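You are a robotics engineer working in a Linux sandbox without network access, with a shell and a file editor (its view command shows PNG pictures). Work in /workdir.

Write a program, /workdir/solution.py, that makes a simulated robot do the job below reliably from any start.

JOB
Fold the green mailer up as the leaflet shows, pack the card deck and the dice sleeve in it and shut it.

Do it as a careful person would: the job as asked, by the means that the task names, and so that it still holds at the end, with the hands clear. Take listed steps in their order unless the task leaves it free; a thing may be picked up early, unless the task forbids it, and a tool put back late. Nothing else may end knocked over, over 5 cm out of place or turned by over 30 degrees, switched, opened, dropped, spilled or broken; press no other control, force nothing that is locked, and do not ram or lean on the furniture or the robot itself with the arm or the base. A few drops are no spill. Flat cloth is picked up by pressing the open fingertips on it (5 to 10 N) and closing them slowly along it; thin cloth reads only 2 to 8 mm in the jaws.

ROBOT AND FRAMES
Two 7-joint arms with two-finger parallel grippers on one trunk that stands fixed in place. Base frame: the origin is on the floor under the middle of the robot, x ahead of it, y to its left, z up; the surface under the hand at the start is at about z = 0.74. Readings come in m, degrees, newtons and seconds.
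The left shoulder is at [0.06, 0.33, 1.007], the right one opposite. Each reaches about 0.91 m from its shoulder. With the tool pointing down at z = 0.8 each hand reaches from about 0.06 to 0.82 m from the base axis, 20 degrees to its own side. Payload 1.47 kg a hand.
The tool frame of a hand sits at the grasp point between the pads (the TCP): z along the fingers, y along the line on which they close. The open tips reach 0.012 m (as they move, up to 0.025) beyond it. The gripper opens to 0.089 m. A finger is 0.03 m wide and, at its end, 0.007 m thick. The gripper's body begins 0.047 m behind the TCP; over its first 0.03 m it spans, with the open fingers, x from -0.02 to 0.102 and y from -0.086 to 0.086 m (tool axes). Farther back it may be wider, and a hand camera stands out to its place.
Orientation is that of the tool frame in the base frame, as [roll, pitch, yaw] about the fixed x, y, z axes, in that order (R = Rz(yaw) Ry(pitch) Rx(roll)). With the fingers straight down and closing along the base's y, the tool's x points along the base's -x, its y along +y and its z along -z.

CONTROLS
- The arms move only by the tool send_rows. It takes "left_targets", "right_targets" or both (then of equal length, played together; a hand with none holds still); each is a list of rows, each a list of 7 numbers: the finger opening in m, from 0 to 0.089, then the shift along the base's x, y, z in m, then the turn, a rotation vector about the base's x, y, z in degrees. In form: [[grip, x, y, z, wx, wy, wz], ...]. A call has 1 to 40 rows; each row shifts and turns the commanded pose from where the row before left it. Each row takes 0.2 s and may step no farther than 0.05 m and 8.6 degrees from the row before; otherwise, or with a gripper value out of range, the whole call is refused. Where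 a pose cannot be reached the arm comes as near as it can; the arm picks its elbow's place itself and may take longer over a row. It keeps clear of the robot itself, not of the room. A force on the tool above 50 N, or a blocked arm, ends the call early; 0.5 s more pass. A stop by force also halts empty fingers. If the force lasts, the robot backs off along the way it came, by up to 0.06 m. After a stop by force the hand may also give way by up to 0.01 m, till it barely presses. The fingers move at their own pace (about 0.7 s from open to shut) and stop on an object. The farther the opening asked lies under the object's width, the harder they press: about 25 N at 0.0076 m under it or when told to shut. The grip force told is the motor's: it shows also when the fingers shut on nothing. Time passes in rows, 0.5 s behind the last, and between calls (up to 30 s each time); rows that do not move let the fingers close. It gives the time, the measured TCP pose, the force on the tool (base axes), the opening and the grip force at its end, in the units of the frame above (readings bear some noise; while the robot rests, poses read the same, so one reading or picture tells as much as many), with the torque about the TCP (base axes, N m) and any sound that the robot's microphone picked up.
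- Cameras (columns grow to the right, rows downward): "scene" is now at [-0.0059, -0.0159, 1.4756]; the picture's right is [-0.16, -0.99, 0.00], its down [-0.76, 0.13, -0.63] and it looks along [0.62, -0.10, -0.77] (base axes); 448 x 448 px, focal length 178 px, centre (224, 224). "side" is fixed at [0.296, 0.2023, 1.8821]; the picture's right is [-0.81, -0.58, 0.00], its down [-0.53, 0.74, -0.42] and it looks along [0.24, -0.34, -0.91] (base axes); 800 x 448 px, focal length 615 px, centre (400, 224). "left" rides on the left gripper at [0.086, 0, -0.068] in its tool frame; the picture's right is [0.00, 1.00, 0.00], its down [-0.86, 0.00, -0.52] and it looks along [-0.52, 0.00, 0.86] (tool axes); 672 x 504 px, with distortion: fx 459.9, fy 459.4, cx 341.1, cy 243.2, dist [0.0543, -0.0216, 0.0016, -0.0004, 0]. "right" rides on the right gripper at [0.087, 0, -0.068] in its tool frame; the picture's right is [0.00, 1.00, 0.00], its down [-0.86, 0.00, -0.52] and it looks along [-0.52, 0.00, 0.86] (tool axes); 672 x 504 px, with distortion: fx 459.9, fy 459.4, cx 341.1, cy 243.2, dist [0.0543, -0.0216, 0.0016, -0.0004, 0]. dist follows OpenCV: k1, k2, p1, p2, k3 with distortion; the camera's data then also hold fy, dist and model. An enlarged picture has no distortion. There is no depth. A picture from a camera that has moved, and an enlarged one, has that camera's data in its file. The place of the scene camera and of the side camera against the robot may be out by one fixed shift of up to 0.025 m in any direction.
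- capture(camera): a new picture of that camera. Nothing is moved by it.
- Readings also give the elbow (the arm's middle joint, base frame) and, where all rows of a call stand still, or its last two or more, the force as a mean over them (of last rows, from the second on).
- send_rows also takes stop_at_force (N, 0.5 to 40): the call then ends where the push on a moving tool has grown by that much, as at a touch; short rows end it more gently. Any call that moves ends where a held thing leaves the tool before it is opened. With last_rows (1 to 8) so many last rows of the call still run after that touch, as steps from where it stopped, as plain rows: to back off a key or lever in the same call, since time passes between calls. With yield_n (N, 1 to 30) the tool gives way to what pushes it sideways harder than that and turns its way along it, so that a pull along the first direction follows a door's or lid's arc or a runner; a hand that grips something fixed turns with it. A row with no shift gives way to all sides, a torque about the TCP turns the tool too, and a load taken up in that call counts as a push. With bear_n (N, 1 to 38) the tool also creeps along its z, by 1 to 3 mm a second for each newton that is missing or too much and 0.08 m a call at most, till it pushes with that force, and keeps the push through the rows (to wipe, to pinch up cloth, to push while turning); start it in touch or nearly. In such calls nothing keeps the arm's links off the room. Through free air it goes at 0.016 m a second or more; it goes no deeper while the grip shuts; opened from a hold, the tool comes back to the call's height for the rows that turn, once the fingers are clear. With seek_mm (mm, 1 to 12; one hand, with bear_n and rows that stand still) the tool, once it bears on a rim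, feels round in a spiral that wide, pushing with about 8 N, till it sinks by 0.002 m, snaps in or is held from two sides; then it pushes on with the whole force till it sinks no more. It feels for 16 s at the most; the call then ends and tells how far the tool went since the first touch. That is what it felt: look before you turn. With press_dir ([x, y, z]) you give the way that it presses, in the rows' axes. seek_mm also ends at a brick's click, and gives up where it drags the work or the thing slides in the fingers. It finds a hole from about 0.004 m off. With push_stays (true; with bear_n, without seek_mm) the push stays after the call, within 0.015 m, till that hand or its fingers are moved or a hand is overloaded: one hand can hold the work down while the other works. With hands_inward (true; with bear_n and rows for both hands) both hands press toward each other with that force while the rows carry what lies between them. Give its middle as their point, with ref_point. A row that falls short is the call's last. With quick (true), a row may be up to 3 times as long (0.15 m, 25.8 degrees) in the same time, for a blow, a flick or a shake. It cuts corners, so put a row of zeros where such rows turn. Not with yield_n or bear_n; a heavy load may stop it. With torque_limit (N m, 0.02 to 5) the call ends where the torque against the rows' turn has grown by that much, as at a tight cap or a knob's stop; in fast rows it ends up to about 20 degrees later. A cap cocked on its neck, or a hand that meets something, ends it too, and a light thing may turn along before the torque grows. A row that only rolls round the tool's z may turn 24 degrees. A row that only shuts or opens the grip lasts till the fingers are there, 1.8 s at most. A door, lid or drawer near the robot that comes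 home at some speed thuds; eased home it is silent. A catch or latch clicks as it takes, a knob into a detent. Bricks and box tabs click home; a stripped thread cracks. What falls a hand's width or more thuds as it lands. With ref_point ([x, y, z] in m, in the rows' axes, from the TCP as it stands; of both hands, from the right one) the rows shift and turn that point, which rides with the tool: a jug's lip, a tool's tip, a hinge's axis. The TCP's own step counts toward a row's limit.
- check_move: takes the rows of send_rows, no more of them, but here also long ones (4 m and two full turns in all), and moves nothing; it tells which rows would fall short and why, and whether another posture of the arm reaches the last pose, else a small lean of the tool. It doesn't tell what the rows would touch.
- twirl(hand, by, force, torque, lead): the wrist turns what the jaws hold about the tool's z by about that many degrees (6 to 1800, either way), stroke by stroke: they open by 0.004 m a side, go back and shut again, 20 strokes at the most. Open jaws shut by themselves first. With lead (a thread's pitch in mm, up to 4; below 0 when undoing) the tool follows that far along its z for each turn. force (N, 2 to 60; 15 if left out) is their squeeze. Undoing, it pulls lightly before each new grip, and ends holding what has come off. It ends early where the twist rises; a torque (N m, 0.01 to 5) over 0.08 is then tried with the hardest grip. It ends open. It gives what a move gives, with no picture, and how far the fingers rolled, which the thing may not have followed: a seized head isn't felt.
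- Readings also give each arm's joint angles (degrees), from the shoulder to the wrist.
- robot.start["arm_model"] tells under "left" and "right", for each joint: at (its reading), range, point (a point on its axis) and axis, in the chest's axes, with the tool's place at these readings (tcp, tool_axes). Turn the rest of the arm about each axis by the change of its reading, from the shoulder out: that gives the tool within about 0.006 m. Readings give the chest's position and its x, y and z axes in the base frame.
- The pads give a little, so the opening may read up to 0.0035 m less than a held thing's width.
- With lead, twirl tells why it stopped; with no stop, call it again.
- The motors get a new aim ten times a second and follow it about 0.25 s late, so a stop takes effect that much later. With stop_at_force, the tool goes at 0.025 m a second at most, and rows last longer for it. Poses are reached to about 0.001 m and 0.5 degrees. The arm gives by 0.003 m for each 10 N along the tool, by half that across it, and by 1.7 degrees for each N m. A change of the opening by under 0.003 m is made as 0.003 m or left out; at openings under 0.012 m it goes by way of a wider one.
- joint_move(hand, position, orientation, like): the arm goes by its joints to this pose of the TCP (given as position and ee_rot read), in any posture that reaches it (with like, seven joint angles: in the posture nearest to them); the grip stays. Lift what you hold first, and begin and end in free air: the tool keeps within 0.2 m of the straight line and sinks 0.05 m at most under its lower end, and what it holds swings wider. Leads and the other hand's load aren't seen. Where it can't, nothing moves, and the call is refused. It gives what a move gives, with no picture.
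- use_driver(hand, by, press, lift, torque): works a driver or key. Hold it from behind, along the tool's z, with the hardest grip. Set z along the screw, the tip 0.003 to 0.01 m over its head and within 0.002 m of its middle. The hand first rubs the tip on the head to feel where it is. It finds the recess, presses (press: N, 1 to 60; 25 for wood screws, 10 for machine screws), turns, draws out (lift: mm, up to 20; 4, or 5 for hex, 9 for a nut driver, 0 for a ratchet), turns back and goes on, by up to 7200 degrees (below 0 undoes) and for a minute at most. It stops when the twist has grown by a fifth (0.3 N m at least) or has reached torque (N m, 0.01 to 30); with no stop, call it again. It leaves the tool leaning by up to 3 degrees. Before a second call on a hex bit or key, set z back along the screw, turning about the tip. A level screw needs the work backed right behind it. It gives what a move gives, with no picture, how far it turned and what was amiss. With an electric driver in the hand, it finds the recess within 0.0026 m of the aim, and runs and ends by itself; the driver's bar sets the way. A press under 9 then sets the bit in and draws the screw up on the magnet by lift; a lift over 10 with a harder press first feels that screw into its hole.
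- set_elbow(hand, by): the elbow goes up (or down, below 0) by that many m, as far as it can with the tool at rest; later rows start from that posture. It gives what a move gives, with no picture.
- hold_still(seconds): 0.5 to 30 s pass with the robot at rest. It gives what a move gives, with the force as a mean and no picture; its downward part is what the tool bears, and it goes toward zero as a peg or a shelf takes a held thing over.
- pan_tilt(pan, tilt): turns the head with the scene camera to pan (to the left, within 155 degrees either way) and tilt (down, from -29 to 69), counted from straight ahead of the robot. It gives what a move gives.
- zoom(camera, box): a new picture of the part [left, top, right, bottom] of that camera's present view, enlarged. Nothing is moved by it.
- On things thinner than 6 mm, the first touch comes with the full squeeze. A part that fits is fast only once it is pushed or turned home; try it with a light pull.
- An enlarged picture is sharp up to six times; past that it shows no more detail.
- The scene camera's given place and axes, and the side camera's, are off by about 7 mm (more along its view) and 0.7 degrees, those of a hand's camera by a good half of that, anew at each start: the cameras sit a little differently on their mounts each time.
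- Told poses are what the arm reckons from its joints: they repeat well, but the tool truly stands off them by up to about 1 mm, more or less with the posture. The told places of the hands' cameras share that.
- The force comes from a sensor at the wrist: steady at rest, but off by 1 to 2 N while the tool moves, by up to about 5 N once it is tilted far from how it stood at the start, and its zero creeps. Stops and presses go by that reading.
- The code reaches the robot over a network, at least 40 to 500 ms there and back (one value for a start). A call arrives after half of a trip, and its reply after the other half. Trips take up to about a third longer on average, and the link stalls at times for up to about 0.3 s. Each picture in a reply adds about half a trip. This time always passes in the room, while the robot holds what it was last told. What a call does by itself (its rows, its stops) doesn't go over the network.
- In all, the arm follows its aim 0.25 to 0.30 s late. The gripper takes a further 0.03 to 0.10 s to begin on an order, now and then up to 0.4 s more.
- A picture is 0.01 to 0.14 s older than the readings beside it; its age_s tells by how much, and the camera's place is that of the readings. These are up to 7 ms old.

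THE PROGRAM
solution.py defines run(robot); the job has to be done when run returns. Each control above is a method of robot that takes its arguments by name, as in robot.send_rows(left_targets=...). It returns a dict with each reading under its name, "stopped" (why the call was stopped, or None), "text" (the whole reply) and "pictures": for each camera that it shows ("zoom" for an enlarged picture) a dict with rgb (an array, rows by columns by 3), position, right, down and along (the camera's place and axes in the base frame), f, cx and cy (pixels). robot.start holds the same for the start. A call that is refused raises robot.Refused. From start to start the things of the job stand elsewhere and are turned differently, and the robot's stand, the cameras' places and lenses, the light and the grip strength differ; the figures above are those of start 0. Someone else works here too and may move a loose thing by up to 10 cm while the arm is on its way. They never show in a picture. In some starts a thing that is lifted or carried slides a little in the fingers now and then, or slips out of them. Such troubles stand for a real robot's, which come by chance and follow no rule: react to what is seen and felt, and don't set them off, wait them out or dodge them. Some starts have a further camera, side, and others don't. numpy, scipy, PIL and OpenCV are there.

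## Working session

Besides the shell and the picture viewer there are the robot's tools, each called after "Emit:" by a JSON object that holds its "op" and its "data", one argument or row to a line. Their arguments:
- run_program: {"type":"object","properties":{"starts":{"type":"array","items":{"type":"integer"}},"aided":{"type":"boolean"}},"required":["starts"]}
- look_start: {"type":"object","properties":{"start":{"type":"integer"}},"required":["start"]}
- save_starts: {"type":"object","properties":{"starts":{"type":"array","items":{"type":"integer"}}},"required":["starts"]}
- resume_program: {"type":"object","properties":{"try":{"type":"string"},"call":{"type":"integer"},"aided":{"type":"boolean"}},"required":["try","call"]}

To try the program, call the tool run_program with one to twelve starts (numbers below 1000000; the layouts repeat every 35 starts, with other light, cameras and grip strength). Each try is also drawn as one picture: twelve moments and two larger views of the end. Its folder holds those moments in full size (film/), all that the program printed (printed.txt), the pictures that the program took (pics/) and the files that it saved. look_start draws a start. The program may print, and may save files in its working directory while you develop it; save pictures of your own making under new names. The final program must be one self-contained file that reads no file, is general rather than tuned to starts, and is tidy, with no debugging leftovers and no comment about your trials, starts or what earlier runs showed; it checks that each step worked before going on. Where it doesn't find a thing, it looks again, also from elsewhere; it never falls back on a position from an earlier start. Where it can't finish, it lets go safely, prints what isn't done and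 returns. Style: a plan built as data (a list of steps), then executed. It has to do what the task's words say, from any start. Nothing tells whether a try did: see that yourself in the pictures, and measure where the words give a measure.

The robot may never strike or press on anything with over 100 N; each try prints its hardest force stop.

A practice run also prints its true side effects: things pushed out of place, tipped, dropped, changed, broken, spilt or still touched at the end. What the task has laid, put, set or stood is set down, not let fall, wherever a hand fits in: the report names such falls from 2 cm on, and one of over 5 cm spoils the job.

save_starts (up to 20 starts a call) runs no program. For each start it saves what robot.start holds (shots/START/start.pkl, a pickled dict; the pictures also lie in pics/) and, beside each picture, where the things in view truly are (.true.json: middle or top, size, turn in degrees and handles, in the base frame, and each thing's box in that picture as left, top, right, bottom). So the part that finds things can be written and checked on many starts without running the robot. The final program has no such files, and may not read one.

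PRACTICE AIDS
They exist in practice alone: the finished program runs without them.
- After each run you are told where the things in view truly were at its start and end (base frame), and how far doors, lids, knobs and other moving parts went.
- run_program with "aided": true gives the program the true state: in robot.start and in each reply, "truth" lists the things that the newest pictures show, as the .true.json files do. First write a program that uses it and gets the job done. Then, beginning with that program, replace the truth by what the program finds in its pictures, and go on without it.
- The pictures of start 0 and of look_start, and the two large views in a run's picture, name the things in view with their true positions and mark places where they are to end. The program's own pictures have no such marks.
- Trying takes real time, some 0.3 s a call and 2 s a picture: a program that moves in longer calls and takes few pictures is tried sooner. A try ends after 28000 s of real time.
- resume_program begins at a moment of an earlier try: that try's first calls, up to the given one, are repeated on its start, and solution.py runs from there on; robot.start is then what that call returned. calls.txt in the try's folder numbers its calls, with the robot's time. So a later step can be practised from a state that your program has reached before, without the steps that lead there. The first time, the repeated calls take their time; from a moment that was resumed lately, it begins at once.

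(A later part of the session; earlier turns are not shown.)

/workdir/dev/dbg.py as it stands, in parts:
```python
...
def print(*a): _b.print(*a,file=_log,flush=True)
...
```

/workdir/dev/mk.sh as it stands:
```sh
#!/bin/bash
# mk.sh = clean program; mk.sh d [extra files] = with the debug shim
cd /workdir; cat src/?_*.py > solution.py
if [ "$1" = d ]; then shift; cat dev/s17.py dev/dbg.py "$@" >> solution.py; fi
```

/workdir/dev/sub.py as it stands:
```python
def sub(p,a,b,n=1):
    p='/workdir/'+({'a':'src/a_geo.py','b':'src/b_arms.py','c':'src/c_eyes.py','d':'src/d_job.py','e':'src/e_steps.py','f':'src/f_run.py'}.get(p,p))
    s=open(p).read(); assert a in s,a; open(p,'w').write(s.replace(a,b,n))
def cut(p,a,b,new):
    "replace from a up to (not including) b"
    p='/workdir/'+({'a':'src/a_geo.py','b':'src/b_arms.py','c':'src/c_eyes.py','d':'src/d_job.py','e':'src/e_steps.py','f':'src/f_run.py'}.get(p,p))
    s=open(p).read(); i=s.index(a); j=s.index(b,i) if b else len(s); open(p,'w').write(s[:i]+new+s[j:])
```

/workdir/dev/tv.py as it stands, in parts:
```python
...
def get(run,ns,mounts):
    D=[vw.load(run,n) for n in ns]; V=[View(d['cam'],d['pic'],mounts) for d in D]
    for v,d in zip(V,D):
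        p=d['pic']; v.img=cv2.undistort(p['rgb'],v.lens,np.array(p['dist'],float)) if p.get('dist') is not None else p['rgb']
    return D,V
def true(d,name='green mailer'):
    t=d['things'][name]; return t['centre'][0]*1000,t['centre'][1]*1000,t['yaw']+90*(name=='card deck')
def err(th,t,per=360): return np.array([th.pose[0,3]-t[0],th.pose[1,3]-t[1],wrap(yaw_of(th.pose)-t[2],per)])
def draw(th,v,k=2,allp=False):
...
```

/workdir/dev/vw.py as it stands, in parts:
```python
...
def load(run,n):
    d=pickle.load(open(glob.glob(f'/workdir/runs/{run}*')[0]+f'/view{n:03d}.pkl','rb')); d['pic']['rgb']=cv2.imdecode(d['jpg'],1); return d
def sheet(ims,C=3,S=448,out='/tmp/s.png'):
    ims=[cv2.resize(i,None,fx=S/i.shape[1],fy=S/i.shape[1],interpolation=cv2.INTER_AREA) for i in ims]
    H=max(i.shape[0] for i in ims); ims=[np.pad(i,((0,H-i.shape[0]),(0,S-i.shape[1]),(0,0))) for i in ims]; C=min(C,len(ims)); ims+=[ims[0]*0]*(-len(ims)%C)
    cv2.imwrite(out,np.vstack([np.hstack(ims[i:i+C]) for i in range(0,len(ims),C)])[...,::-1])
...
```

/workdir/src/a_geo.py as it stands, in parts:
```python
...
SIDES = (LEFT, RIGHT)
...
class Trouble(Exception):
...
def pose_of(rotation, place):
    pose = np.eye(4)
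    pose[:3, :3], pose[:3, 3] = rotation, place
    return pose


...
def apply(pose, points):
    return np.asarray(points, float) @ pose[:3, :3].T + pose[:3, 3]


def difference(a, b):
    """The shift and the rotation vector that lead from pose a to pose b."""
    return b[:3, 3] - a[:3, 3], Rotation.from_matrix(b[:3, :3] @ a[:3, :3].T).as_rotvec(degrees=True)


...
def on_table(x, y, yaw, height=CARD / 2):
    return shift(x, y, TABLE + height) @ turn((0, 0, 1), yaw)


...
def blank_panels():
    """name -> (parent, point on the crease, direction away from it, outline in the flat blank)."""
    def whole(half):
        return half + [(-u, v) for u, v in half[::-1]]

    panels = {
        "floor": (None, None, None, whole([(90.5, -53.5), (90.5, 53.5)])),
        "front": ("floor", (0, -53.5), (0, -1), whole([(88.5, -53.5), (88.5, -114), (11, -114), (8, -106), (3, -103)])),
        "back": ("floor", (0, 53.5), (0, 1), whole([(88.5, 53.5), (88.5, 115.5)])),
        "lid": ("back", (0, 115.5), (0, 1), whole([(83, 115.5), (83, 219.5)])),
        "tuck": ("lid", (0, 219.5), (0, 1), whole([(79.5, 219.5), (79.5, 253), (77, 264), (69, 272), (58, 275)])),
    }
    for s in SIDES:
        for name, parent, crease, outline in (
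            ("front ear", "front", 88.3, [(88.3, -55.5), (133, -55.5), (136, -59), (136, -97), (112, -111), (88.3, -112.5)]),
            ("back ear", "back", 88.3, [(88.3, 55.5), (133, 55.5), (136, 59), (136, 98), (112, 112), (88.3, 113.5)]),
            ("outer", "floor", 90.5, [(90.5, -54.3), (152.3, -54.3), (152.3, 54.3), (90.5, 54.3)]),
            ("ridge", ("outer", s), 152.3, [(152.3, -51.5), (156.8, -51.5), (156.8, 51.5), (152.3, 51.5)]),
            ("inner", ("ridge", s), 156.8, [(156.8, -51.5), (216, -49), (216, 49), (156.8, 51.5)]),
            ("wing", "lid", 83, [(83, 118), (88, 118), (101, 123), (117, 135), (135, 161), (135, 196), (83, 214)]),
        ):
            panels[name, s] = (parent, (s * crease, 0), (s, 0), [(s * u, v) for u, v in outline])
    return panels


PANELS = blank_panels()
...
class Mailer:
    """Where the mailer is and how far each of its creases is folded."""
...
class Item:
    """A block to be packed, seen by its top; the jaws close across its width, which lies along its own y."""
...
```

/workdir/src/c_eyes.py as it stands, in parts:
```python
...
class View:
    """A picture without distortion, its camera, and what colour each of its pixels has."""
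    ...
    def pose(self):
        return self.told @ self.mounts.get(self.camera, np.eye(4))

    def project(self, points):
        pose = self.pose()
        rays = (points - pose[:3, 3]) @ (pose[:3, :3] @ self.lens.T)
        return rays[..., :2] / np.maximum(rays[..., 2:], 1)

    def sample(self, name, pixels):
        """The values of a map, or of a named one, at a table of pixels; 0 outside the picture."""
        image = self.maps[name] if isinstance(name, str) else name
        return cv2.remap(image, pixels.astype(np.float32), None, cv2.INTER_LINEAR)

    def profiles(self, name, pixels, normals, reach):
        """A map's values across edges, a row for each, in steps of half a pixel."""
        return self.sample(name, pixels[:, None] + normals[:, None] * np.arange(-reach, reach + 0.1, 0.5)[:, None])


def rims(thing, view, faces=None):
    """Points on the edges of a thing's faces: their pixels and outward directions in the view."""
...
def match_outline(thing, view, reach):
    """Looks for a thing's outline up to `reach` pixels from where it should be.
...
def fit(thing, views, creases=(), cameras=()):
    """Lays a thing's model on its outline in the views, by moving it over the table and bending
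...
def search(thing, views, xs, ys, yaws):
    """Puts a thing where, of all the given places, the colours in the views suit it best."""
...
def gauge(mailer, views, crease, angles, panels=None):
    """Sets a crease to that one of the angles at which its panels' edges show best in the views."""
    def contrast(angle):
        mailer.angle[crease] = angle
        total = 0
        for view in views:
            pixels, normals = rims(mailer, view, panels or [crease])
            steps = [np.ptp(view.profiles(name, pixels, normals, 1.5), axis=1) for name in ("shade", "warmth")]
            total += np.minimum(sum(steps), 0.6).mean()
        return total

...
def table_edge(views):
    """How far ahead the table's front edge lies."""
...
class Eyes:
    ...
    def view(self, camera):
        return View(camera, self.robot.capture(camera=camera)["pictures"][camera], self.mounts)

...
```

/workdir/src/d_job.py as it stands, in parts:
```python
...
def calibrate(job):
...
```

View /tmp/s.png

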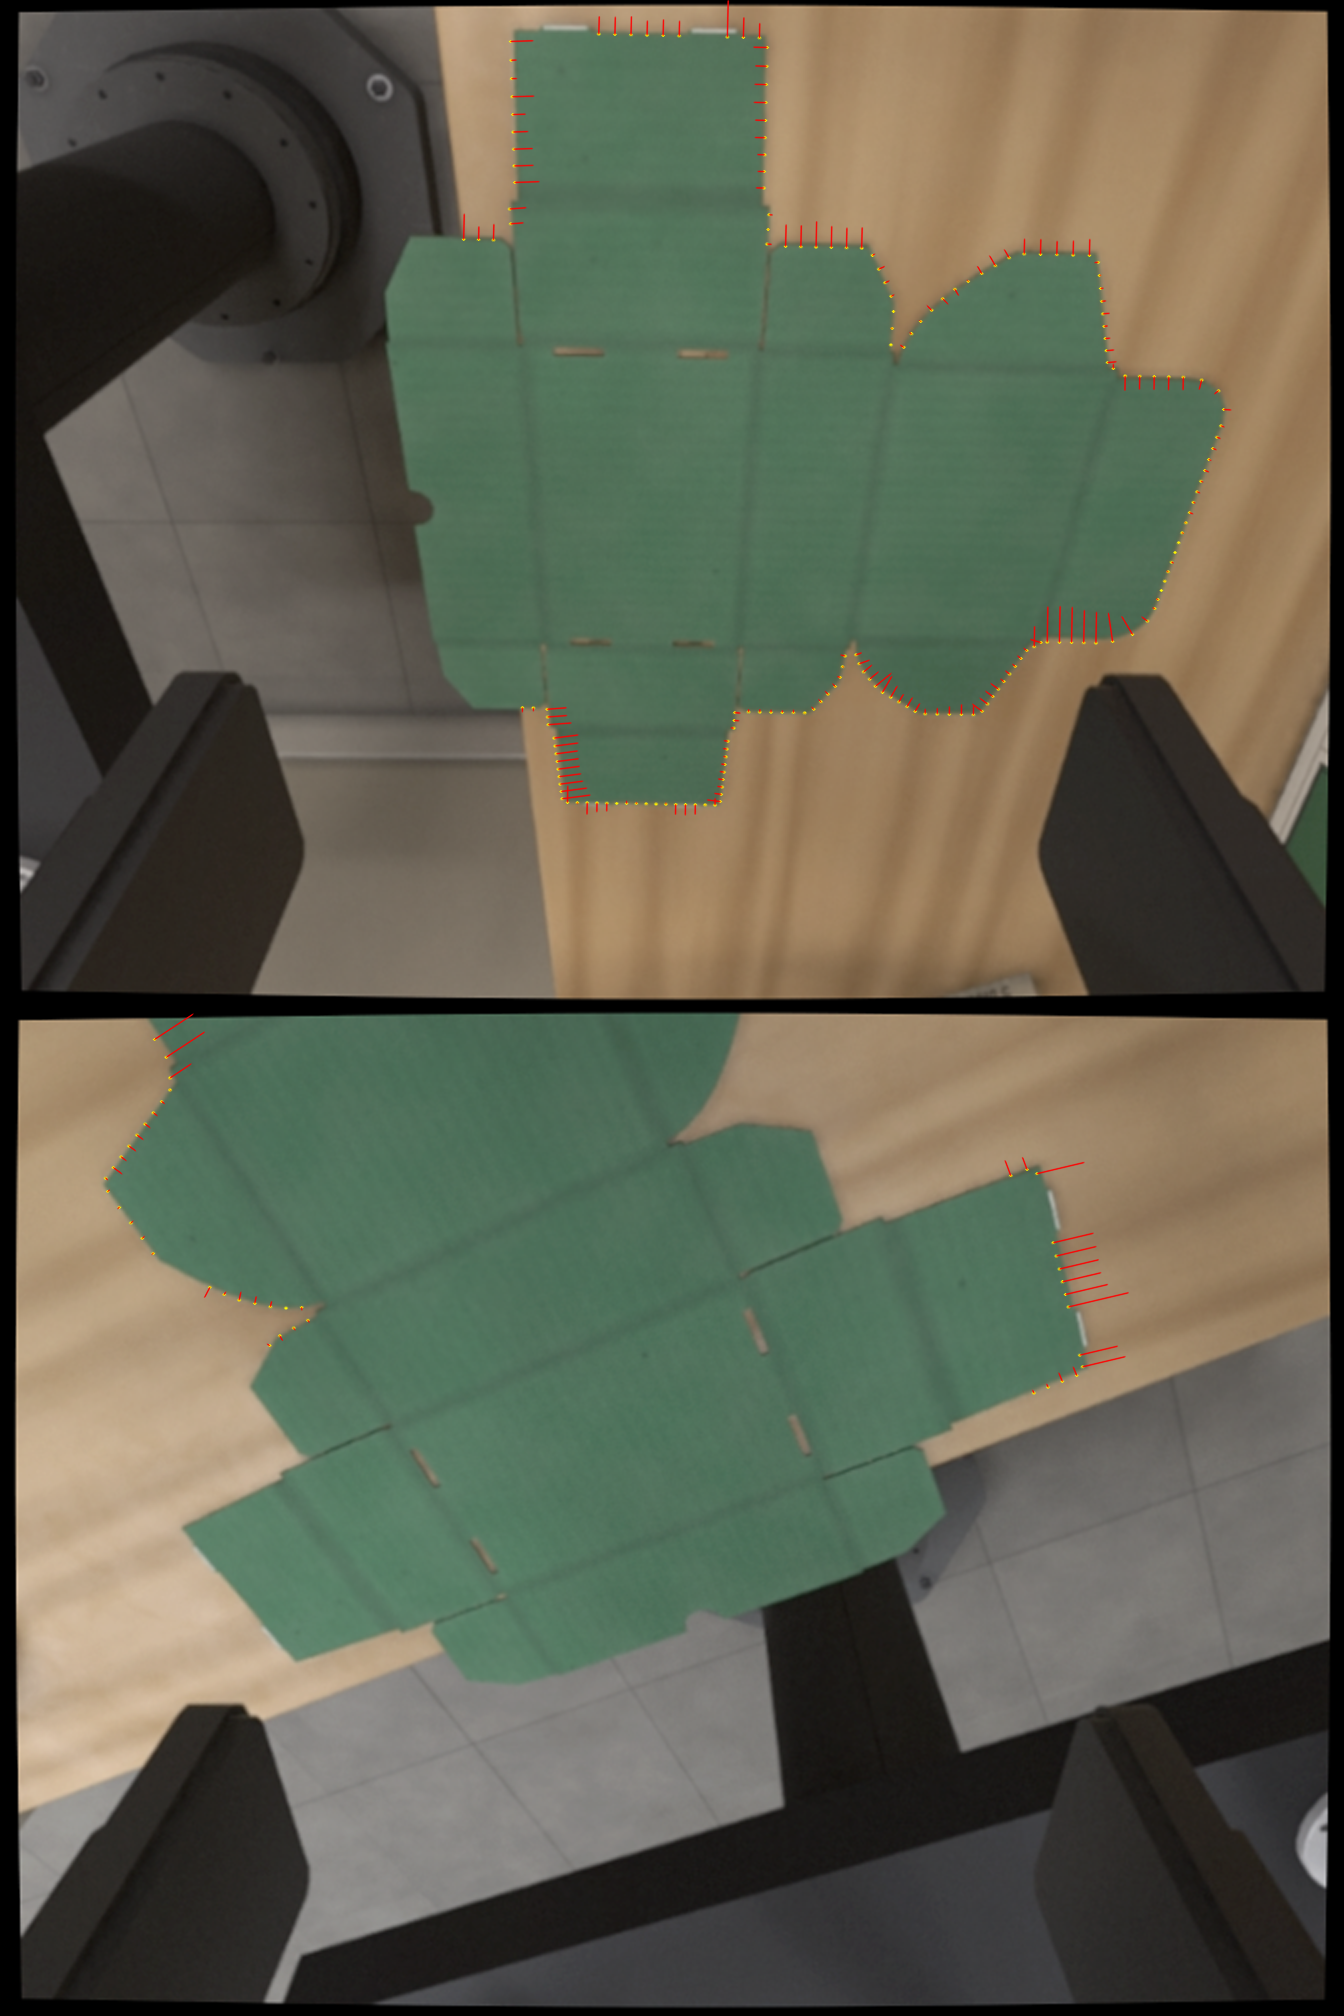

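```bash
cd /workdir && cat > /tmp/ba.py <<'E'
from tv import *
from scipy.optimize import least_squares
M={}; G=[]
for run,ns in(('039',(6,7)),('039',(8,9)),('039',range(12,20)),('038',range(12,20))):
    D,V=get(run,ns,M); t=true(D[0]); G.append((Mailer(on_table(*t)),V,t))
R0={k:v.copy() for k,v in Mailer.rims.items()}
# one normal offset (and slope) per half-outline edge
key={}; idx={}; sl={}
for f,r in R0.items():
    nm=f if isinstance(f,str) else f[0]; c=Mailer.faces[f]; I=[]; T=[]
    for a,b in zip(c,np.roll(c,-1,0)):
        n=int(np.linalg.norm(b-a)/6); A,B=(abs(a[0]),a[1]),(abs(b[0]),b[1]); k=(nm,)+tuple(sorted([A,B]))
        I+=[key.setdefault(k,len(key))]*n; tt=(np.arange(n)+.5)/max(n,1)*2-1; T+=list(tt*(0 if A==B else 1 if A<B else -1))
    idx[f]=np.array(I,int); sl[f]=np.array(T)
K=len(key); x=np.zeros(12+3*len(G)+2+2*K)
def setx(x):
    for i,c in enumerate(('left','right')): M[c]=pose_of(Rotation.from_rotvec(x[6*i+3:6*i+6]/10,degrees=True).as_matrix(),x[6*i:6*i+3])
    for i,(m,V,t) in enumerate(G): m.pose=on_table(*(np.array(t)+x[12+3*i:15+3*i]))
    o=12+3*len(G); s=np.r_[1+x[o:o+2]/100,1]; e=x[o+2:o+2+K]; g=x[o+2+K:]
    for f,r in R0.items(): Mailer.rims[f]=r*s+((e[idx[f]]+g[idx[f]]*sl[f])[:,None]*(r[2]-r[0]))
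def geo(m,v):
    P=np.concatenate([Mailer.rims[f][0] for f in m.faces])+(0,0,.75); return v.project(apply(m.pose,P))
pri=np.r_[[.1]*12,[.05]*(3*len(G)),.01,.01,[1]*K,[1.5]*K]
for reach,n in((20,14+3*len(G)),(10,14+3*len(G)),(6,14+3*len(G)),(4,None),(3,None)):
    setx(x); MM=[(m,v,match_outline(m,v,reach)) for m,V,t in G for v in V]; n=n or len(x)
    def res(y):
        z=x.copy(); z[:n]=y; setx(z); return np.concatenate([np.sum(geo(m,v)[f]*nn,1)-pl for m,v,(f,nn,pl,_) in MM]+[z*pri])
    r=least_squares(res,x[:n],loss='soft_l1',f_scale=reach/8,max_nfev=15); x[:n]=r.x; e=res(r.x); o=12+3*len(G)
    print(reach,len(e),np.median(abs(e)),x[:12],x[12:o],x[o:o+2])
cnt=np.zeros(K); allidx=np.concatenate([idx[f] for f in Mailer.faces])
for m,v,(f,*_) in MM: np.add.at(cnt,allidx[f],1)
for k,i in key.items():
    if cnt[i]>8: print(k[0],np.array(k[1:]).ravel(),int(cnt[i]),'off %.2f slope %.2f'%(x[o+2+i],x[o+2+K+i]))
print([np.median(abs(np.sum(geo(m,v)[f]*nn,1)-pl)).round(2).item() for m,v,(f,nn,pl,_) in MM])
U,W=np.meshgrid(np.arange(-230,230.01,.25),np.arange(285,-125,-.25)); acc=0; wt=0
for m,V,t in G[2:]:
    for v in V:
        P=apply(m.pose,np.dstack([U,W,U*0+.75])); px=v.project(P); im=v.sample(v.img.astype('f4'),px); d=np.linalg.norm(P-v.pose()[:3,3],axis=-1)
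        w=((px>12)&(px<[660,492])).all(-1)*((px[...,1]<320)|(abs(px[...,0]-341)<170))*(400/d)**8; acc=acc+im*w[...,None]; wt=wt+w[...,None]
O=acc/(wt+1e-9); np.save('/tmp/ortho.npy',O.astype('f4')); pickle.dump(M,open('/tmp/M2.pkl','wb'))
E
time dev/py /tmp/ba.py
```

```text
20 2803 0.3542291260192769 [ 2.41  1.89  3.82  1.65 -1.37 -0.26  0.74 -1.79  3.91  4.35 -2.51  0.72] [-0.28  0.39 -0.26 -0.47  1.71 -0.06  0.02  0.7  -0.26 -0.64  1.31 -0.06] [1.66 1.17]
10 2906 0.31588537933167515 [ 2.75  2.02  4.1   1.83 -1.8  -0.05  1.17 -1.87  4.37  4.31 -2.99  0.95] [-0.33  0.44 -0.3  -0.4   1.58 -0.07 -0.02  0.77 -0.3  -0.68  1.34 -0.1 ] [1.59 1.11]
6 2911 0.30246365088316907 [ 2.69  2.03  4.21  1.86 -1.76 -0.02  1.28 -1.88  4.5   4.3  -3.08  0.88] [-0.41  0.45 -0.3  -0.43  1.59 -0.07 -0.08  0.8  -0.3  -0.73  1.35 -0.1 ] [1.56 1.11]
4 2906 0.14941601155196516 [ 2.29  1.57  4.92  1.34 -1.36  0.08  1.99 -1.14  4.98  5.16 -3.64  0.19] [-0.66  0.37 -0.25 -0.67  1.66 -0.07 -0.22  0.85 -0.26 -0.77  1.4  -0.07] [1.39 0.98]
3 2895 0.1504956341923389 [ 2.3   1.49  4.91  1.25 -1.36  0.07  2.06 -1.07  4.96  5.24 -3.7   0.15] [-0.67  0.37 -0.24 -0.68  1.69 -0.07 -0.22  0.88 -0.26 -0.76  1.42 -0.07] [1.41 0.98]
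front [  11.  -114.    88.5 -114. ] 24 off 0.13 slope 0.00
lid [ 83.  115.5  83.  219.5] 35 off -0.71 slope -0.17
lid [ 83.  219.5  83.  219.5] 25 off -0.39 slope 0.00
tuck [ 79.5 219.5  79.5 253. ] 176 off -1.94 slope 0.02
tuck [ 77.  264.   79.5 253. ] 33 off -1.52 slope 0.00
tuck [ 69. 272.  77. 264.] 32 off -0.98 slope -0.00
tuck [ 58. 275.  69. 272.] 31 off 0.21 slope 0.00
tuck [ 58. 275.  58. 275.] 290 off 0.40 slope -0.00
front ear [136. -97. 136. -59.] 33 off 0.56 slope -0.05
back ear [136.  59. 136.  98.] 192 off 0.44 slope -0.02
back ear [112. 112. 136.  98.] 140 off -0.13 slope 0.16
back ear [ 88.3 113.5 112.  112. ] 103 off -0.08 slope -0.03
outer [ 90.5 -54.3 152.3 -54.3] 33 off -0.68 slope -0.16
outer [ 90.5  54.3 152.3  54.3] 86 off 0.16 slope -0.07
inner [156.8 -51.5 216.  -49. ] 115 off -1.27 slope -0.11
inner [216. -49. 216.  49.] 294 off 0.50 slope -0.17
inner [156.8  51.5 216.   49. ] 263 off -0.46 slope -0.19
wing [ 88. 118. 101. 123.] 70 off 0.02 slope -0.07
wing [101. 123. 117. 135.] 109 off -0.45 slope -0.46
wing [117. 135. 135. 161.] 174 off -0.30 slope 0.44
wing [135. 161. 135. 196.] 168 off -0.02 slope -0.02
wing [ 83. 214. 135. 196.] 318 off -0.08 slope -0.29
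[0.13, 0.13, 0.13, 0.16, 0.19, 0.13, 0.46, 0.3, 0.2, 0.12, 0.13, 0.12, 0.24, 0.16, 0.15, 0.32, 0.18, 0.13, 0.1, 0.14]
real	0m17.212s
user	0m14.118s
sys	0m2.376s
```

```bash
cd /workdir && cat > /tmp/o.py <<'E'
from tv import *
O=np.load('/tmp/ortho.npy'); O=(O+O[:,::-1])/2; O=O[:,920:]
g=O[...,1]-O[...,0]; u=np.arange(O.shape[1])*.25; v=285-np.arange(O.shape[0])*.25
L=np.log(O[...,1]+1)
def mins(p,x):
    from scipy.ndimage import gaussian_filter1d as G; from scipy.signal import find_peaks
    q=G(p,40)-G(p,3); k,_=find_peaks(q,height=.02); return [(x[i].item(),round(q[i].item(),2)) for i in k]
for a,b in((-10,10),(-100,-70),(70,100),(140,190)): print('u creases v',a,b,mins(L[(v>a)&(v<b)].mean(0),u))
print('v creases',mins(L[:,(u>20)&(u<70)].mean(1),v))
mid=(np.median(g[1100:1200,:200])+np.median(g[100:200,700:]))/2
m=(g>mid).astype('u1'); m[v<-75]=(g>np.median(g[1100:1200,:200])/2-3)[v<-75]
c=max(cv2.findContours(m,cv2.RETR_EXTERNAL,cv2.CHAIN_APPROX_NONE)[0],key=len); p=cv2.approxPolyDP(c,1.6,True)[:,0]
print([(float(u[a]),float(v[b])) for a,b in p])
im=np.clip((O/255)**.8*255*1.2,0,255).astype('u1').copy(); cv2.polylines(im,[p],True,(255,0,0)); cv2.imwrite('/tmp/s.png',cv2.resize(im,None,fx=.6,fy=.6,interpolation=cv2.INTER_AREA)[...,::-1])
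d=vw.load('039',12); print([(t['name'][13:],t['size']) for t in d['truth']]); d=vw.load('041',17); print([(t['name'][13:],t['size'],t['centre']) for t in d['truth']])
E
dev/py /tmp/o.py
```

```text
u creases v -10 10 [(90.75, 0.05), (156.25, 0.07), (208.75, 0.04), (217.25, 0.11)]
u creases v -100 -70 [(88.75, 0.06), (141.0, 0.14), (192.25, 0.02), (212.75, 0.04)]
u creases v 70 100 [(88.25, 0.06), (137.25, 0.1)]
u creases v 140 190 [(82.5, 0.07), (127.5, 0.03), (135.75, 0.04), (214.25, 0.03), (223.0, 0.03)]
v creases [(275.5, 0.06), (220.25, 0.06), (115.5, 0.06), (54.0, 0.06), (-53.75, 0.06)]
[(0.0, 277.75), (0.0, -105.0), (3.5, -105.5), (6.0, -106.75), (9.25, -110.25), (11.0, -114.5), (13.75, -115.75), (86.75, -115.5), (92.0, -113.75), (112.75, -112.5), (134.25, -100.75), (138.25, -97.5), (138.25, -75.25), (139.25, -75.0), (138.75, -61.25), (138.0, -58.75), (136.25, -56.5), (136.5, -55.25), (140.25, -54.5), (151.5, -54.5), (153.0, -54.0), (155.25, -51.5), (157.0, -51.0), (217.5, -48.25), (218.75, -47.25), (219.0, -39.25), (220.25, -35.0), (220.25, -21.0), (218.75, -15.75), (218.75, 17.0), (220.0, 20.25), (220.0, 37.25), (218.75, 40.5), (218.5, 47.25), (217.25, 48.5), (213.5, 49.0), (156.5, 51.25), (154.5, 52.0), (152.25, 54.5), (136.75, 55.0), (135.25, 56.0), (135.25, 57.0), (137.75, 60.25), (138.25, 62.5), (138.25, 96.25), (137.75, 98.25), (136.25, 99.75), (114.0, 112.25), (108.5, 113.25), (91.5, 114.25), (85.25, 117.0), (84.75, 118.0), (86.25, 119.0), (92.5, 120.25), (99.25, 123.0), (110.0, 130.0), (120.0, 139.75), (128.75, 150.75), (136.25, 162.5), (136.75, 165.0), (136.25, 196.75), (133.0, 198.75), (86.75, 215.0), (83.5, 217.0), (82.5, 220.0), (78.75, 222.5), (78.25, 224.75), (78.5, 256.0), (77.25, 262.75), (72.5, 270.75), (67.0, 275.0), (63.0, 276.75), (55.5, 278.0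)]Traceback (most recent call last):
  File "/tmp/o.py", line 15, in <module>
    d=vw.load('039',12); print([(t['name'][13:],t['size']) for t in d['truth']]); d=vw.load('041',17); print([(t['name'][13:],t['size'],t['centre']) for t in d['truth']])
                                                ~^^^^^^^^
KeyError: 'size'
```

View /tmp/s.png

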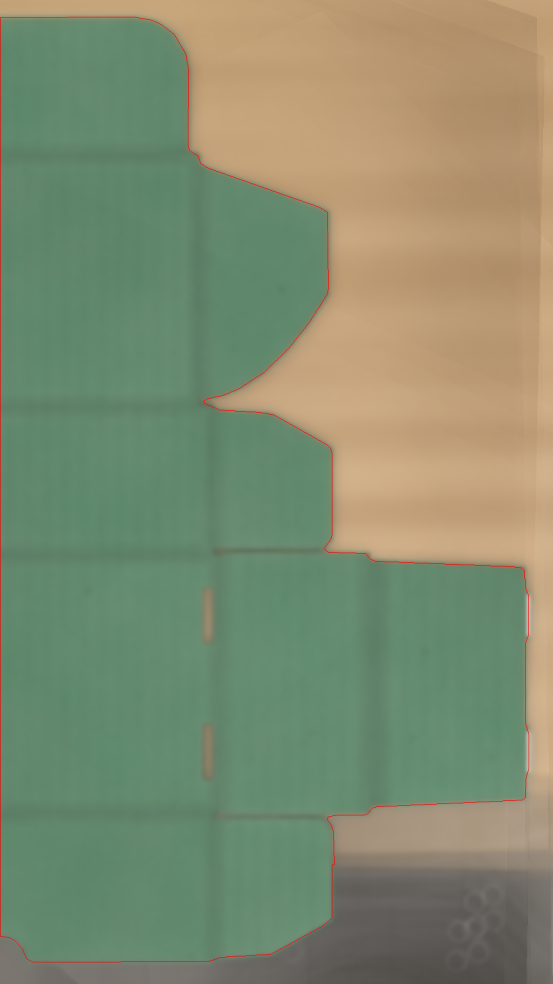

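```bash
cd /workdir && dev/py - <<'E'
from sub import *
cut('a','    panels = {\n','    return panels','''    panels = {
        "floor": (None, None, None, whole([(91, -53.8), (91, 53.8)])),
        "front": ("floor", (0, -53.8), (0, -1), whole([(88.7, -53.8), (88.7, -115.5), (11, -115.5), (6, -106.5)])),
        "back": ("floor", (0, 53.8), (0, 1), whole([(88.7, 53.8), (88.7, 115.6)])),
        "lid": ("back", (0, 115.6), (0, 1), whole([(82.7, 115.6), (82.7, 220.3)])),
        "tuck": ("lid", (0, 220.3), (0, 1), whole([(78.5, 220.3), (78.5, 257), (75.5, 267), (67.5, 275), (57, 278)])),
    }
    ear = [(88.7, 56), (135, 56), (138.3, 60), (138.3, 98.5), (113, 112.7), (88.7, 114.2)]
    for s in SIDES:
        for name, parent, outline in (
            ("front ear", "front", [(u, -v) for u, v in ear]),
            ("back ear", "back", ear),
            ("outer", "floor", [(91, -54.4), (153.6, -54.4), (153.6, 54.4), (91, 54.4)]),
            ("ridge", ("outer", s), [(153.6, -51.3), (158.1, -51.3), (158.1, 51.3), (153.6, 51.3)]),
            ("inner", ("ridge", s), [(158.1, -51.1), (218.6, -48.4), (218.6, 48.4), (158.1, 51.1)]),
            ("wing", "lid", [(82.7, 118.5), (94, 120.6), (108, 128.5), (122, 142), (136.6, 163), (136.6, 197), (82.7, 216.5)]),
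        ):
            panels[name, s] = (parent, (s * outline[0][0], 0), (s, 0), [(s * u, v) for u, v in outline])
''')
E
dev/mk.sh; cat > /tmp/t.py <<'E'
from tv import *
for run in('038','039'):
    M={}; D,V=get(run,range(12,18),M); t=true(D[0]); m=Mailer(on_table(t[0]+6,t[1]-5,t[2]+2)); t0=time.time()
    print(fit(m,V,cameras=('left','right')),err(m,t),time.time()-t0,table_edge(V))
    for c in M: print(c,*difference(np.eye(4),M[c]))
ims=[]; rng=np.random.default_rng(0)
def sh(k): return k[:2] if isinstance(k,str) else k[0][0]+('e' if 'ear' in k[0] else '')+'LR'[k[1]>0]
for run,ns in [('039',(6,7)),('039',(18,19)),('039',(20,)),('039',(21,22)),('039',(23,24)),('039',(25,26)),('041',(3,)),('041',(4,5)),('041',(6,)),('041',(7,8)),('041',(15,16)),('041',(17,18))]:
    D,V=get(run,ns,M); t=true(D[0]); A={**D[0]['angle'],**D[-1]['known']}
    m=Mailer(on_table(t[0]+6,t[1]-5,t[2]+2),D[0]['angle']); cr=[k for k in('front','back') if m.angle[k]>20]+['lid']*(m.angle['back']>20); t0=time.time()
    q=fit(m,V,cr); o=f'{run} {ns} q={q:.2f} {err(m,t)} '+' '.join(f'{sh(k)}:{m.angle[k]-A[k]:.1f}' for k in cr)+f' {time.time()-t0:.1f}s'
    if m.angle['back']>20 and len(V)==2:
        for k in PANELS:
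            if 'ear' in k[0] and m.angle['outer',k[1]]<40 or m.angle['outer',-1]>40 and (k[0]=='wing' or k=='tuck'): a=m.angle[k]; o+=f' {sh(k)}={gauge(m,V,k,range(-20,150,2))}/{A[k]:.0f}'; m.angle[k]=a
    print(o); ims.append(draw(m,V[0],1,True))
vw.sheet(ims[3:],3,560)
E
dev/py /tmp/t.py
```

```text
0.9477124183006536 [-0.61  1.41  0.03] 6.025968790054321 423.0
left [1.44 1.97 5.43] [ 0.2  -0.04 -0.03]
right [ 1.86 -0.86  5.24] [ 0.55 -0.31 -0.09]
0.9506314580941446 [-0.04  0.78 -0.29] 5.120203495025635 425.0
left [2.44 2.41 5.55] [ 0.23 -0.15 -0.03]
right [ 1.96 -1.63  5.69] [ 0.48 -0.38  0.1 ]
039 (6, 7) q=0.98 [-0.41  0.23 -0.31]  0.3s
039 (18, 19) q=0.98 [-0.04  0.65 -0.27]  0.4s
039 (20,) q=0.97 [-0.42  0.3  -0.29] fr:0.2 0.2sTraceback (most recent call last):
  File "/tmp/t.py", line 10, in <module>
    m=Mailer(on_table(t[0]+6,t[1]-5,t[2]+2),D[0]['angle']); cr=[k for k in('front','back') if m.angle[k]>20]+['lid']*(m.angle['back']>20); t0=time.time()
                                                                                                             ~~~~~~~^^~~~~~~~~~~~~~~~~~~~
TypeError: can't multiply sequence by non-int of type 'numpy.bool'
```

```bash
cd /workdir && sed -i "s/\['lid'\]\*(m.angle\['back'\]>20)/['lid']*int(m.angle['back']>20)/" /tmp/t.py && dev/py /tmp/t.py | tail -9
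```

```text
039 (21, 22) q=0.85 [0.1  0.15 0.1 ] fr:0.4 ba:1.2 li:-1.7 0.8s feL=-2/-1 beL=-2/-1 feR=-2/-1 beR=-12/-10
039 (23, 24) q=0.88 [-0.21  0.25 -0.21] fr:0.5 ba:0.9 li:-1.4 0.6s feL=-2/-1 beL=-2/-1 feR=92/91 beR=86/85
039 (25, 26) q=0.90 [0.34 0.05 0.01] fr:0.9 ba:1.0 li:-1.4 0.6s feL=90/90 beL=86/86 feR=92/91 beR=86/85
041 (3,) q=0.77 [-0.2   1.05 -0.18] fr:-1.0 ba:0.7 li:-1.0 0.3s
041 (4, 5) q=0.87 [ 1.14 -0.41  0.25] fr:0.0 ba:1.0 li:-1.1 0.6s feL=90/90 beL=84/86
041 (6,) q=0.98 [0.21 0.96 0.29] fr:-0.5 ba:0.9 li:-1.2 0.4s
041 (7, 8) q=0.89 [1.04 0.56 0.1 ] fr:0.6 ba:1.3 li:-1.7 0.7s tu=0/0 wL=0/1 wR=0/-1
041 (15, 16) q=0.84 [-0.21  0.29  0.14] fr:0.5 ba:0.5 li:-0.8 0.6s tu=0/0 wL=0/1 wR=0/-1
041 (17, 18) q=0.81 [ 0.3   0.61 -0.65] fr:0.7 ba:-0.7 li:0.8 0.6s tu=84/85 wL=98/100 wR=18/104
```

```bash
cd /workdir && dev/py - <<'E'
from sub import *
sub('c','''            total += np.minimum(sum(steps), 0.6).mean()
''','''            total += np.minimum(sum(steps), 0.6).mean() - view.profiles("wood", pixels, normals, 4)[:, 0].mean()
''')
E
dev/mk.sh; dev/py /tmp/t.py | tail -9 | grep -o "s [tf].*"; cat > /tmp/t2.py <<'E'
from tv import *
import json
for s in range(20):
    st=pickle.load(open(f'shots/{s}/start.pkl','rb')); T={}
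    for f in glob.glob(f'shots/{s}/pics/*.true.json'):
        j=json.load(open(f)); j=j if isinstance(j,list) else j.get('things',j)
        for t in j: T[t['name']]=t
    v=View('scene',st['pictures']['scene'],{}); t0=time.time(); e=table_edge([v]); o=f'{s} edge={e}'
    m=Mailer(on_table(0,0,0)); q=search(m,[v],np.arange(e+50,e+400,15),np.arange(-400,401,15),np.arange(0,360,6)); f=fit(m,[v]); o+=f' box {q:.2f} {f:.2f} {np.round(err(m,true(dict(things=T))))}'
    for it in(Item("card deck", "purple", 91, 59, 19),Item("dice sleeve", "red", 104, 26, 22)):
        it.pose=on_table(0,0,0,0); q=search(it,[v],np.arange(e+20,e+450,6),np.arange(-620,621,6),np.arange(0,180,10)); o+=f' {it.name[:4]} {q:.2f} {np.round(err(it,true(dict(things=T),it.name),180))}'
    print(o,f'{time.time()-t0:.0f}s',np.round(true(dict(things=T))[0]-e),np.round(true(dict(things=T),'card deck')[0]-e),np.round(true(dict(things=T),'dice sleeve')[0]-e))
E
dev/py /tmp/t2.py
```

```text
s feL=-2/-1 beL=-2/-1 feR=-2/-1 beR=-12/-10
s feL=-2/-1 beL=-2/-1 feR=92/91 beR=86/85
s feL=90/90 beL=86/86 feR=92/91 beR=86/85
s feL=90/90 beL=84/86
s tu=0/0 wL=0/1 wR=0/-1
s tu=0/0 wL=0/1 wR=0/-1
s tu=84/85 wL=98/100 wR=102/104
0 edge=378.0 box 0.65 0.98 [26. -6. -0.] card 1.62 [33.  2. -3.] dice 1.68 [24. -9. -1.] 2s 150.0 317.0 182.0
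1 edge=302.0 box 0.67 0.99 [ -9. -25.  -0.] card 2.14 [-14. -24.   5.] dice 1.80 [-14. -26.   4.] 1s 189.0 124.0 142.0
2 edge=397.0 box 0.61 0.33 [ 10. -77. 110.] card 1.85 [-20.  -9.  -4.] dice 1.16 [-30.  10.   1.] 1s 201.0 346.0 338.0
3 edge=399.0 box 0.62 0.27 [ 50.  37. 110.] card 1.85 [-14.  16.   1.] dice 1.75 [-11.  27.   2.] 1s 170.0 136.0 115.0
4 edge=356.0 box 0.60 0.29 [ -8. -33. 111.] card 1.87 [-22.  31.  -4.] dice 1.51 [-7. 35. -4.] 2s 218.0 258.0 267.0
5 edge=399.0 box 0.68 0.38 [ 43.  36. 106.] card 1.72 [ -1. -15.  -6.] dice 1.28 [-15. -15.   6.] 1s 177.0 231.0 101.0
6 edge=304.0 box 0.62 0.97 [-6. 17.  0.] card 1.92 [-17.  17.   2.] dice 2.07 [-3. 16.  2.] 1s 196.0 319.0 113.0
7 edge=323.0 box 0.73 0.27 [ 51.  32. -82.] card 2.03 [ 15. -19.  -5.] dice 1.96 [ 19. -23.  -4.] 2s 257.0 101.0 253.0
8 edge=324.0 box 0.71 0.98 [21. -3. -0.] card 1.72 [15.  2. -3.] dice 2.10 [17. -6.  1.] 1s 176.0 143.0 117.0
9 edge=320.0 box 0.75 0.97 [12. 16.  1.] card 1.96 [15. 21.  5.] dice 1.96 [ 6. 19. -3.] 1s 171.0 143.0 128.0
10 edge=380.0 box 0.67 0.36 [ 39. -97. 108.] card 1.76 [ 27. -24.  -4.] dice 1.51 [ 24. -20.  -3.] 1s 182.0 149.0 128.0
11 edge=242.0 box 0.56 0.27 [42. 23. 83.] card 1.68 [-19.  12.   2.] dice 1.78 [-21.  12.   5.] 2s 174.0 285.0 161.0
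12 edge=368.0 box 0.57 0.31 [114.  35.  92.] card 1.47 [ 24. -10.   2.] dice 1.77 [ 1. -3. -4.] 1s 215.0 146.0 145.0
13 edge=303.0 box 0.65 0.98 [-7. -2. -0.] card 1.83 [-6. -6.  7.] dice 1.75 [-12.   0.   2.] 1s 174.0 128.0 182.0
14 edge=381.0 box 0.54 0.27 [ 38. -10. -81.] card 1.71 [-37. -17.  -5.] dice 1.57 [-21.   0.  -1.] 1s 170.0 333.0 197.0
15 edge=373.0 box 0.54 0.29 [70.  1. 80.] card 1.56 [ 15. -16.  -2.] dice 1.21 [ 8. -6.  4.] 2s 183.0 239.0 162.0
16 edge=388.0 box 0.59 0.30 [ 107.  -36. -133.] card 1.80 [-25. -31.   2.] dice 2.05 [-18. -24.  -1.] 1s 151.0 249.0 188.0
17 edge=324.0 box 0.70 0.99 [ 17. -22.  -1.] card 1.77 [ 16. -18.  -2.] dice 1.89 [  6. -21.   0.] 1s 150.0 238.0 254.0
18 edge=376.0 box 0.75 0.97 [ 34. -26.   1.] card 1.49 [ 21. -20.   1.] dice 1.87 [ 40. -36.   0.] 1s 158.0 149.0 148.0
19 edge=303.0 box 0.50 0.30 [59. 32. 83.] card 1.43 [-3. -1. -2.] dice 1.94 [-9.  6.  5.] 2s 198.0 287.0 143.0
```

```bash
cd /workdir
cat > /tmp/t3.py <<'E'
from tv import *
import json
o=[]
for s in range(20):
    st=pickle.load(open(f'shots/{s}/start.pkl','rb')); T={}
    for f in glob.glob(f'shots/{s}/pics/*.true.json'):
        j=json.load(open(f)); j=j if isinstance(j,list) else j.get('things',j)
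        for t in j: T[t['name']]=t
    v=View('scene',st['pictures']['scene'],{}); e=table_edge([v]); ys=np.arange(-900,900,5.)
    w=v.sample('wood',v.project(np.array([[(x,y,740) for y in ys] for x in np.arange(e+60,e+400,10)]))).mean(0)>.3
    print(s,ys[w].min(),ys[w].max(),*(np.round(true(dict(things=T),n)).astype(int).tolist() for n in('green mailer','card deck','dice sleeve')))
E
dev/py /tmp/t3.py
```

```text
0 -770.0 570.0 [528, -86, -117] [695, 146, 233] [560, -461, 1]
1 -675.0 630.0 [491, -29, -106] [426, 340, -5] [444, -426, 46]
2 -800.0 480.0 [598, -132, -119] [743, 91, 214] [735, -438, -151]
3 -625.0 670.0 [569, 37, -44] [535, 336, -61] [514, -221, -42]
4 -660.0 650.0 [574, 37, -148] [614, 297, 184] [623, -313, 34]
5 -725.0 600.0 [576, -162, -14] [630, 289, -84] [500, -395, 54]
6 -585.0 735.0 [500, 128, -104] [623, 431, 188] [417, -246, -122]
7 -630.0 780.0 [580, 7, -33] [424, 299, 75] [576, -261, -136]
8 -900.0 720.0 [500, -68, -154] [467, 182, -27] [441, -356, -31]
9 -635.0 680.0 [491, -104, -6] [463, 361, 215] [448, -285, -37]
10 -795.0 535.0 [562, -161, -133] [529, 178, 114] [508, -378, 73]
11 -530.0 715.0 [416, -86, -73] [527, 232, 58] [403, -350, 155]
12 -820.0 620.0 [583, -95, -51] [514, 188, -22] [513, -497, 154]
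13 -605.0 710.0 [477, 25, -73] [431, 448, 83] [485, -284, -112]
14 -700.0 610.0 [551, -84, -94] [714, 327, -55] [578, -368, -149]
15 -765.0 645.0 [556, -149, -67] [612, 212, -48] [535, -488, -164]
16 -735.0 670.0 [539, -43, -111] [637, 353, 258] [576, -440, 151]
17 -775.0 545.0 [474, -71, -90] [562, 214, 132] [578, -377, 0]
18 -770.0 695.0 [534, -23, -63] [525, 252, 149] [524, -344, 30]
19 -755.0 665.0 [501, -46, -59] [590, 251, 242] [446, -452, -35]
```

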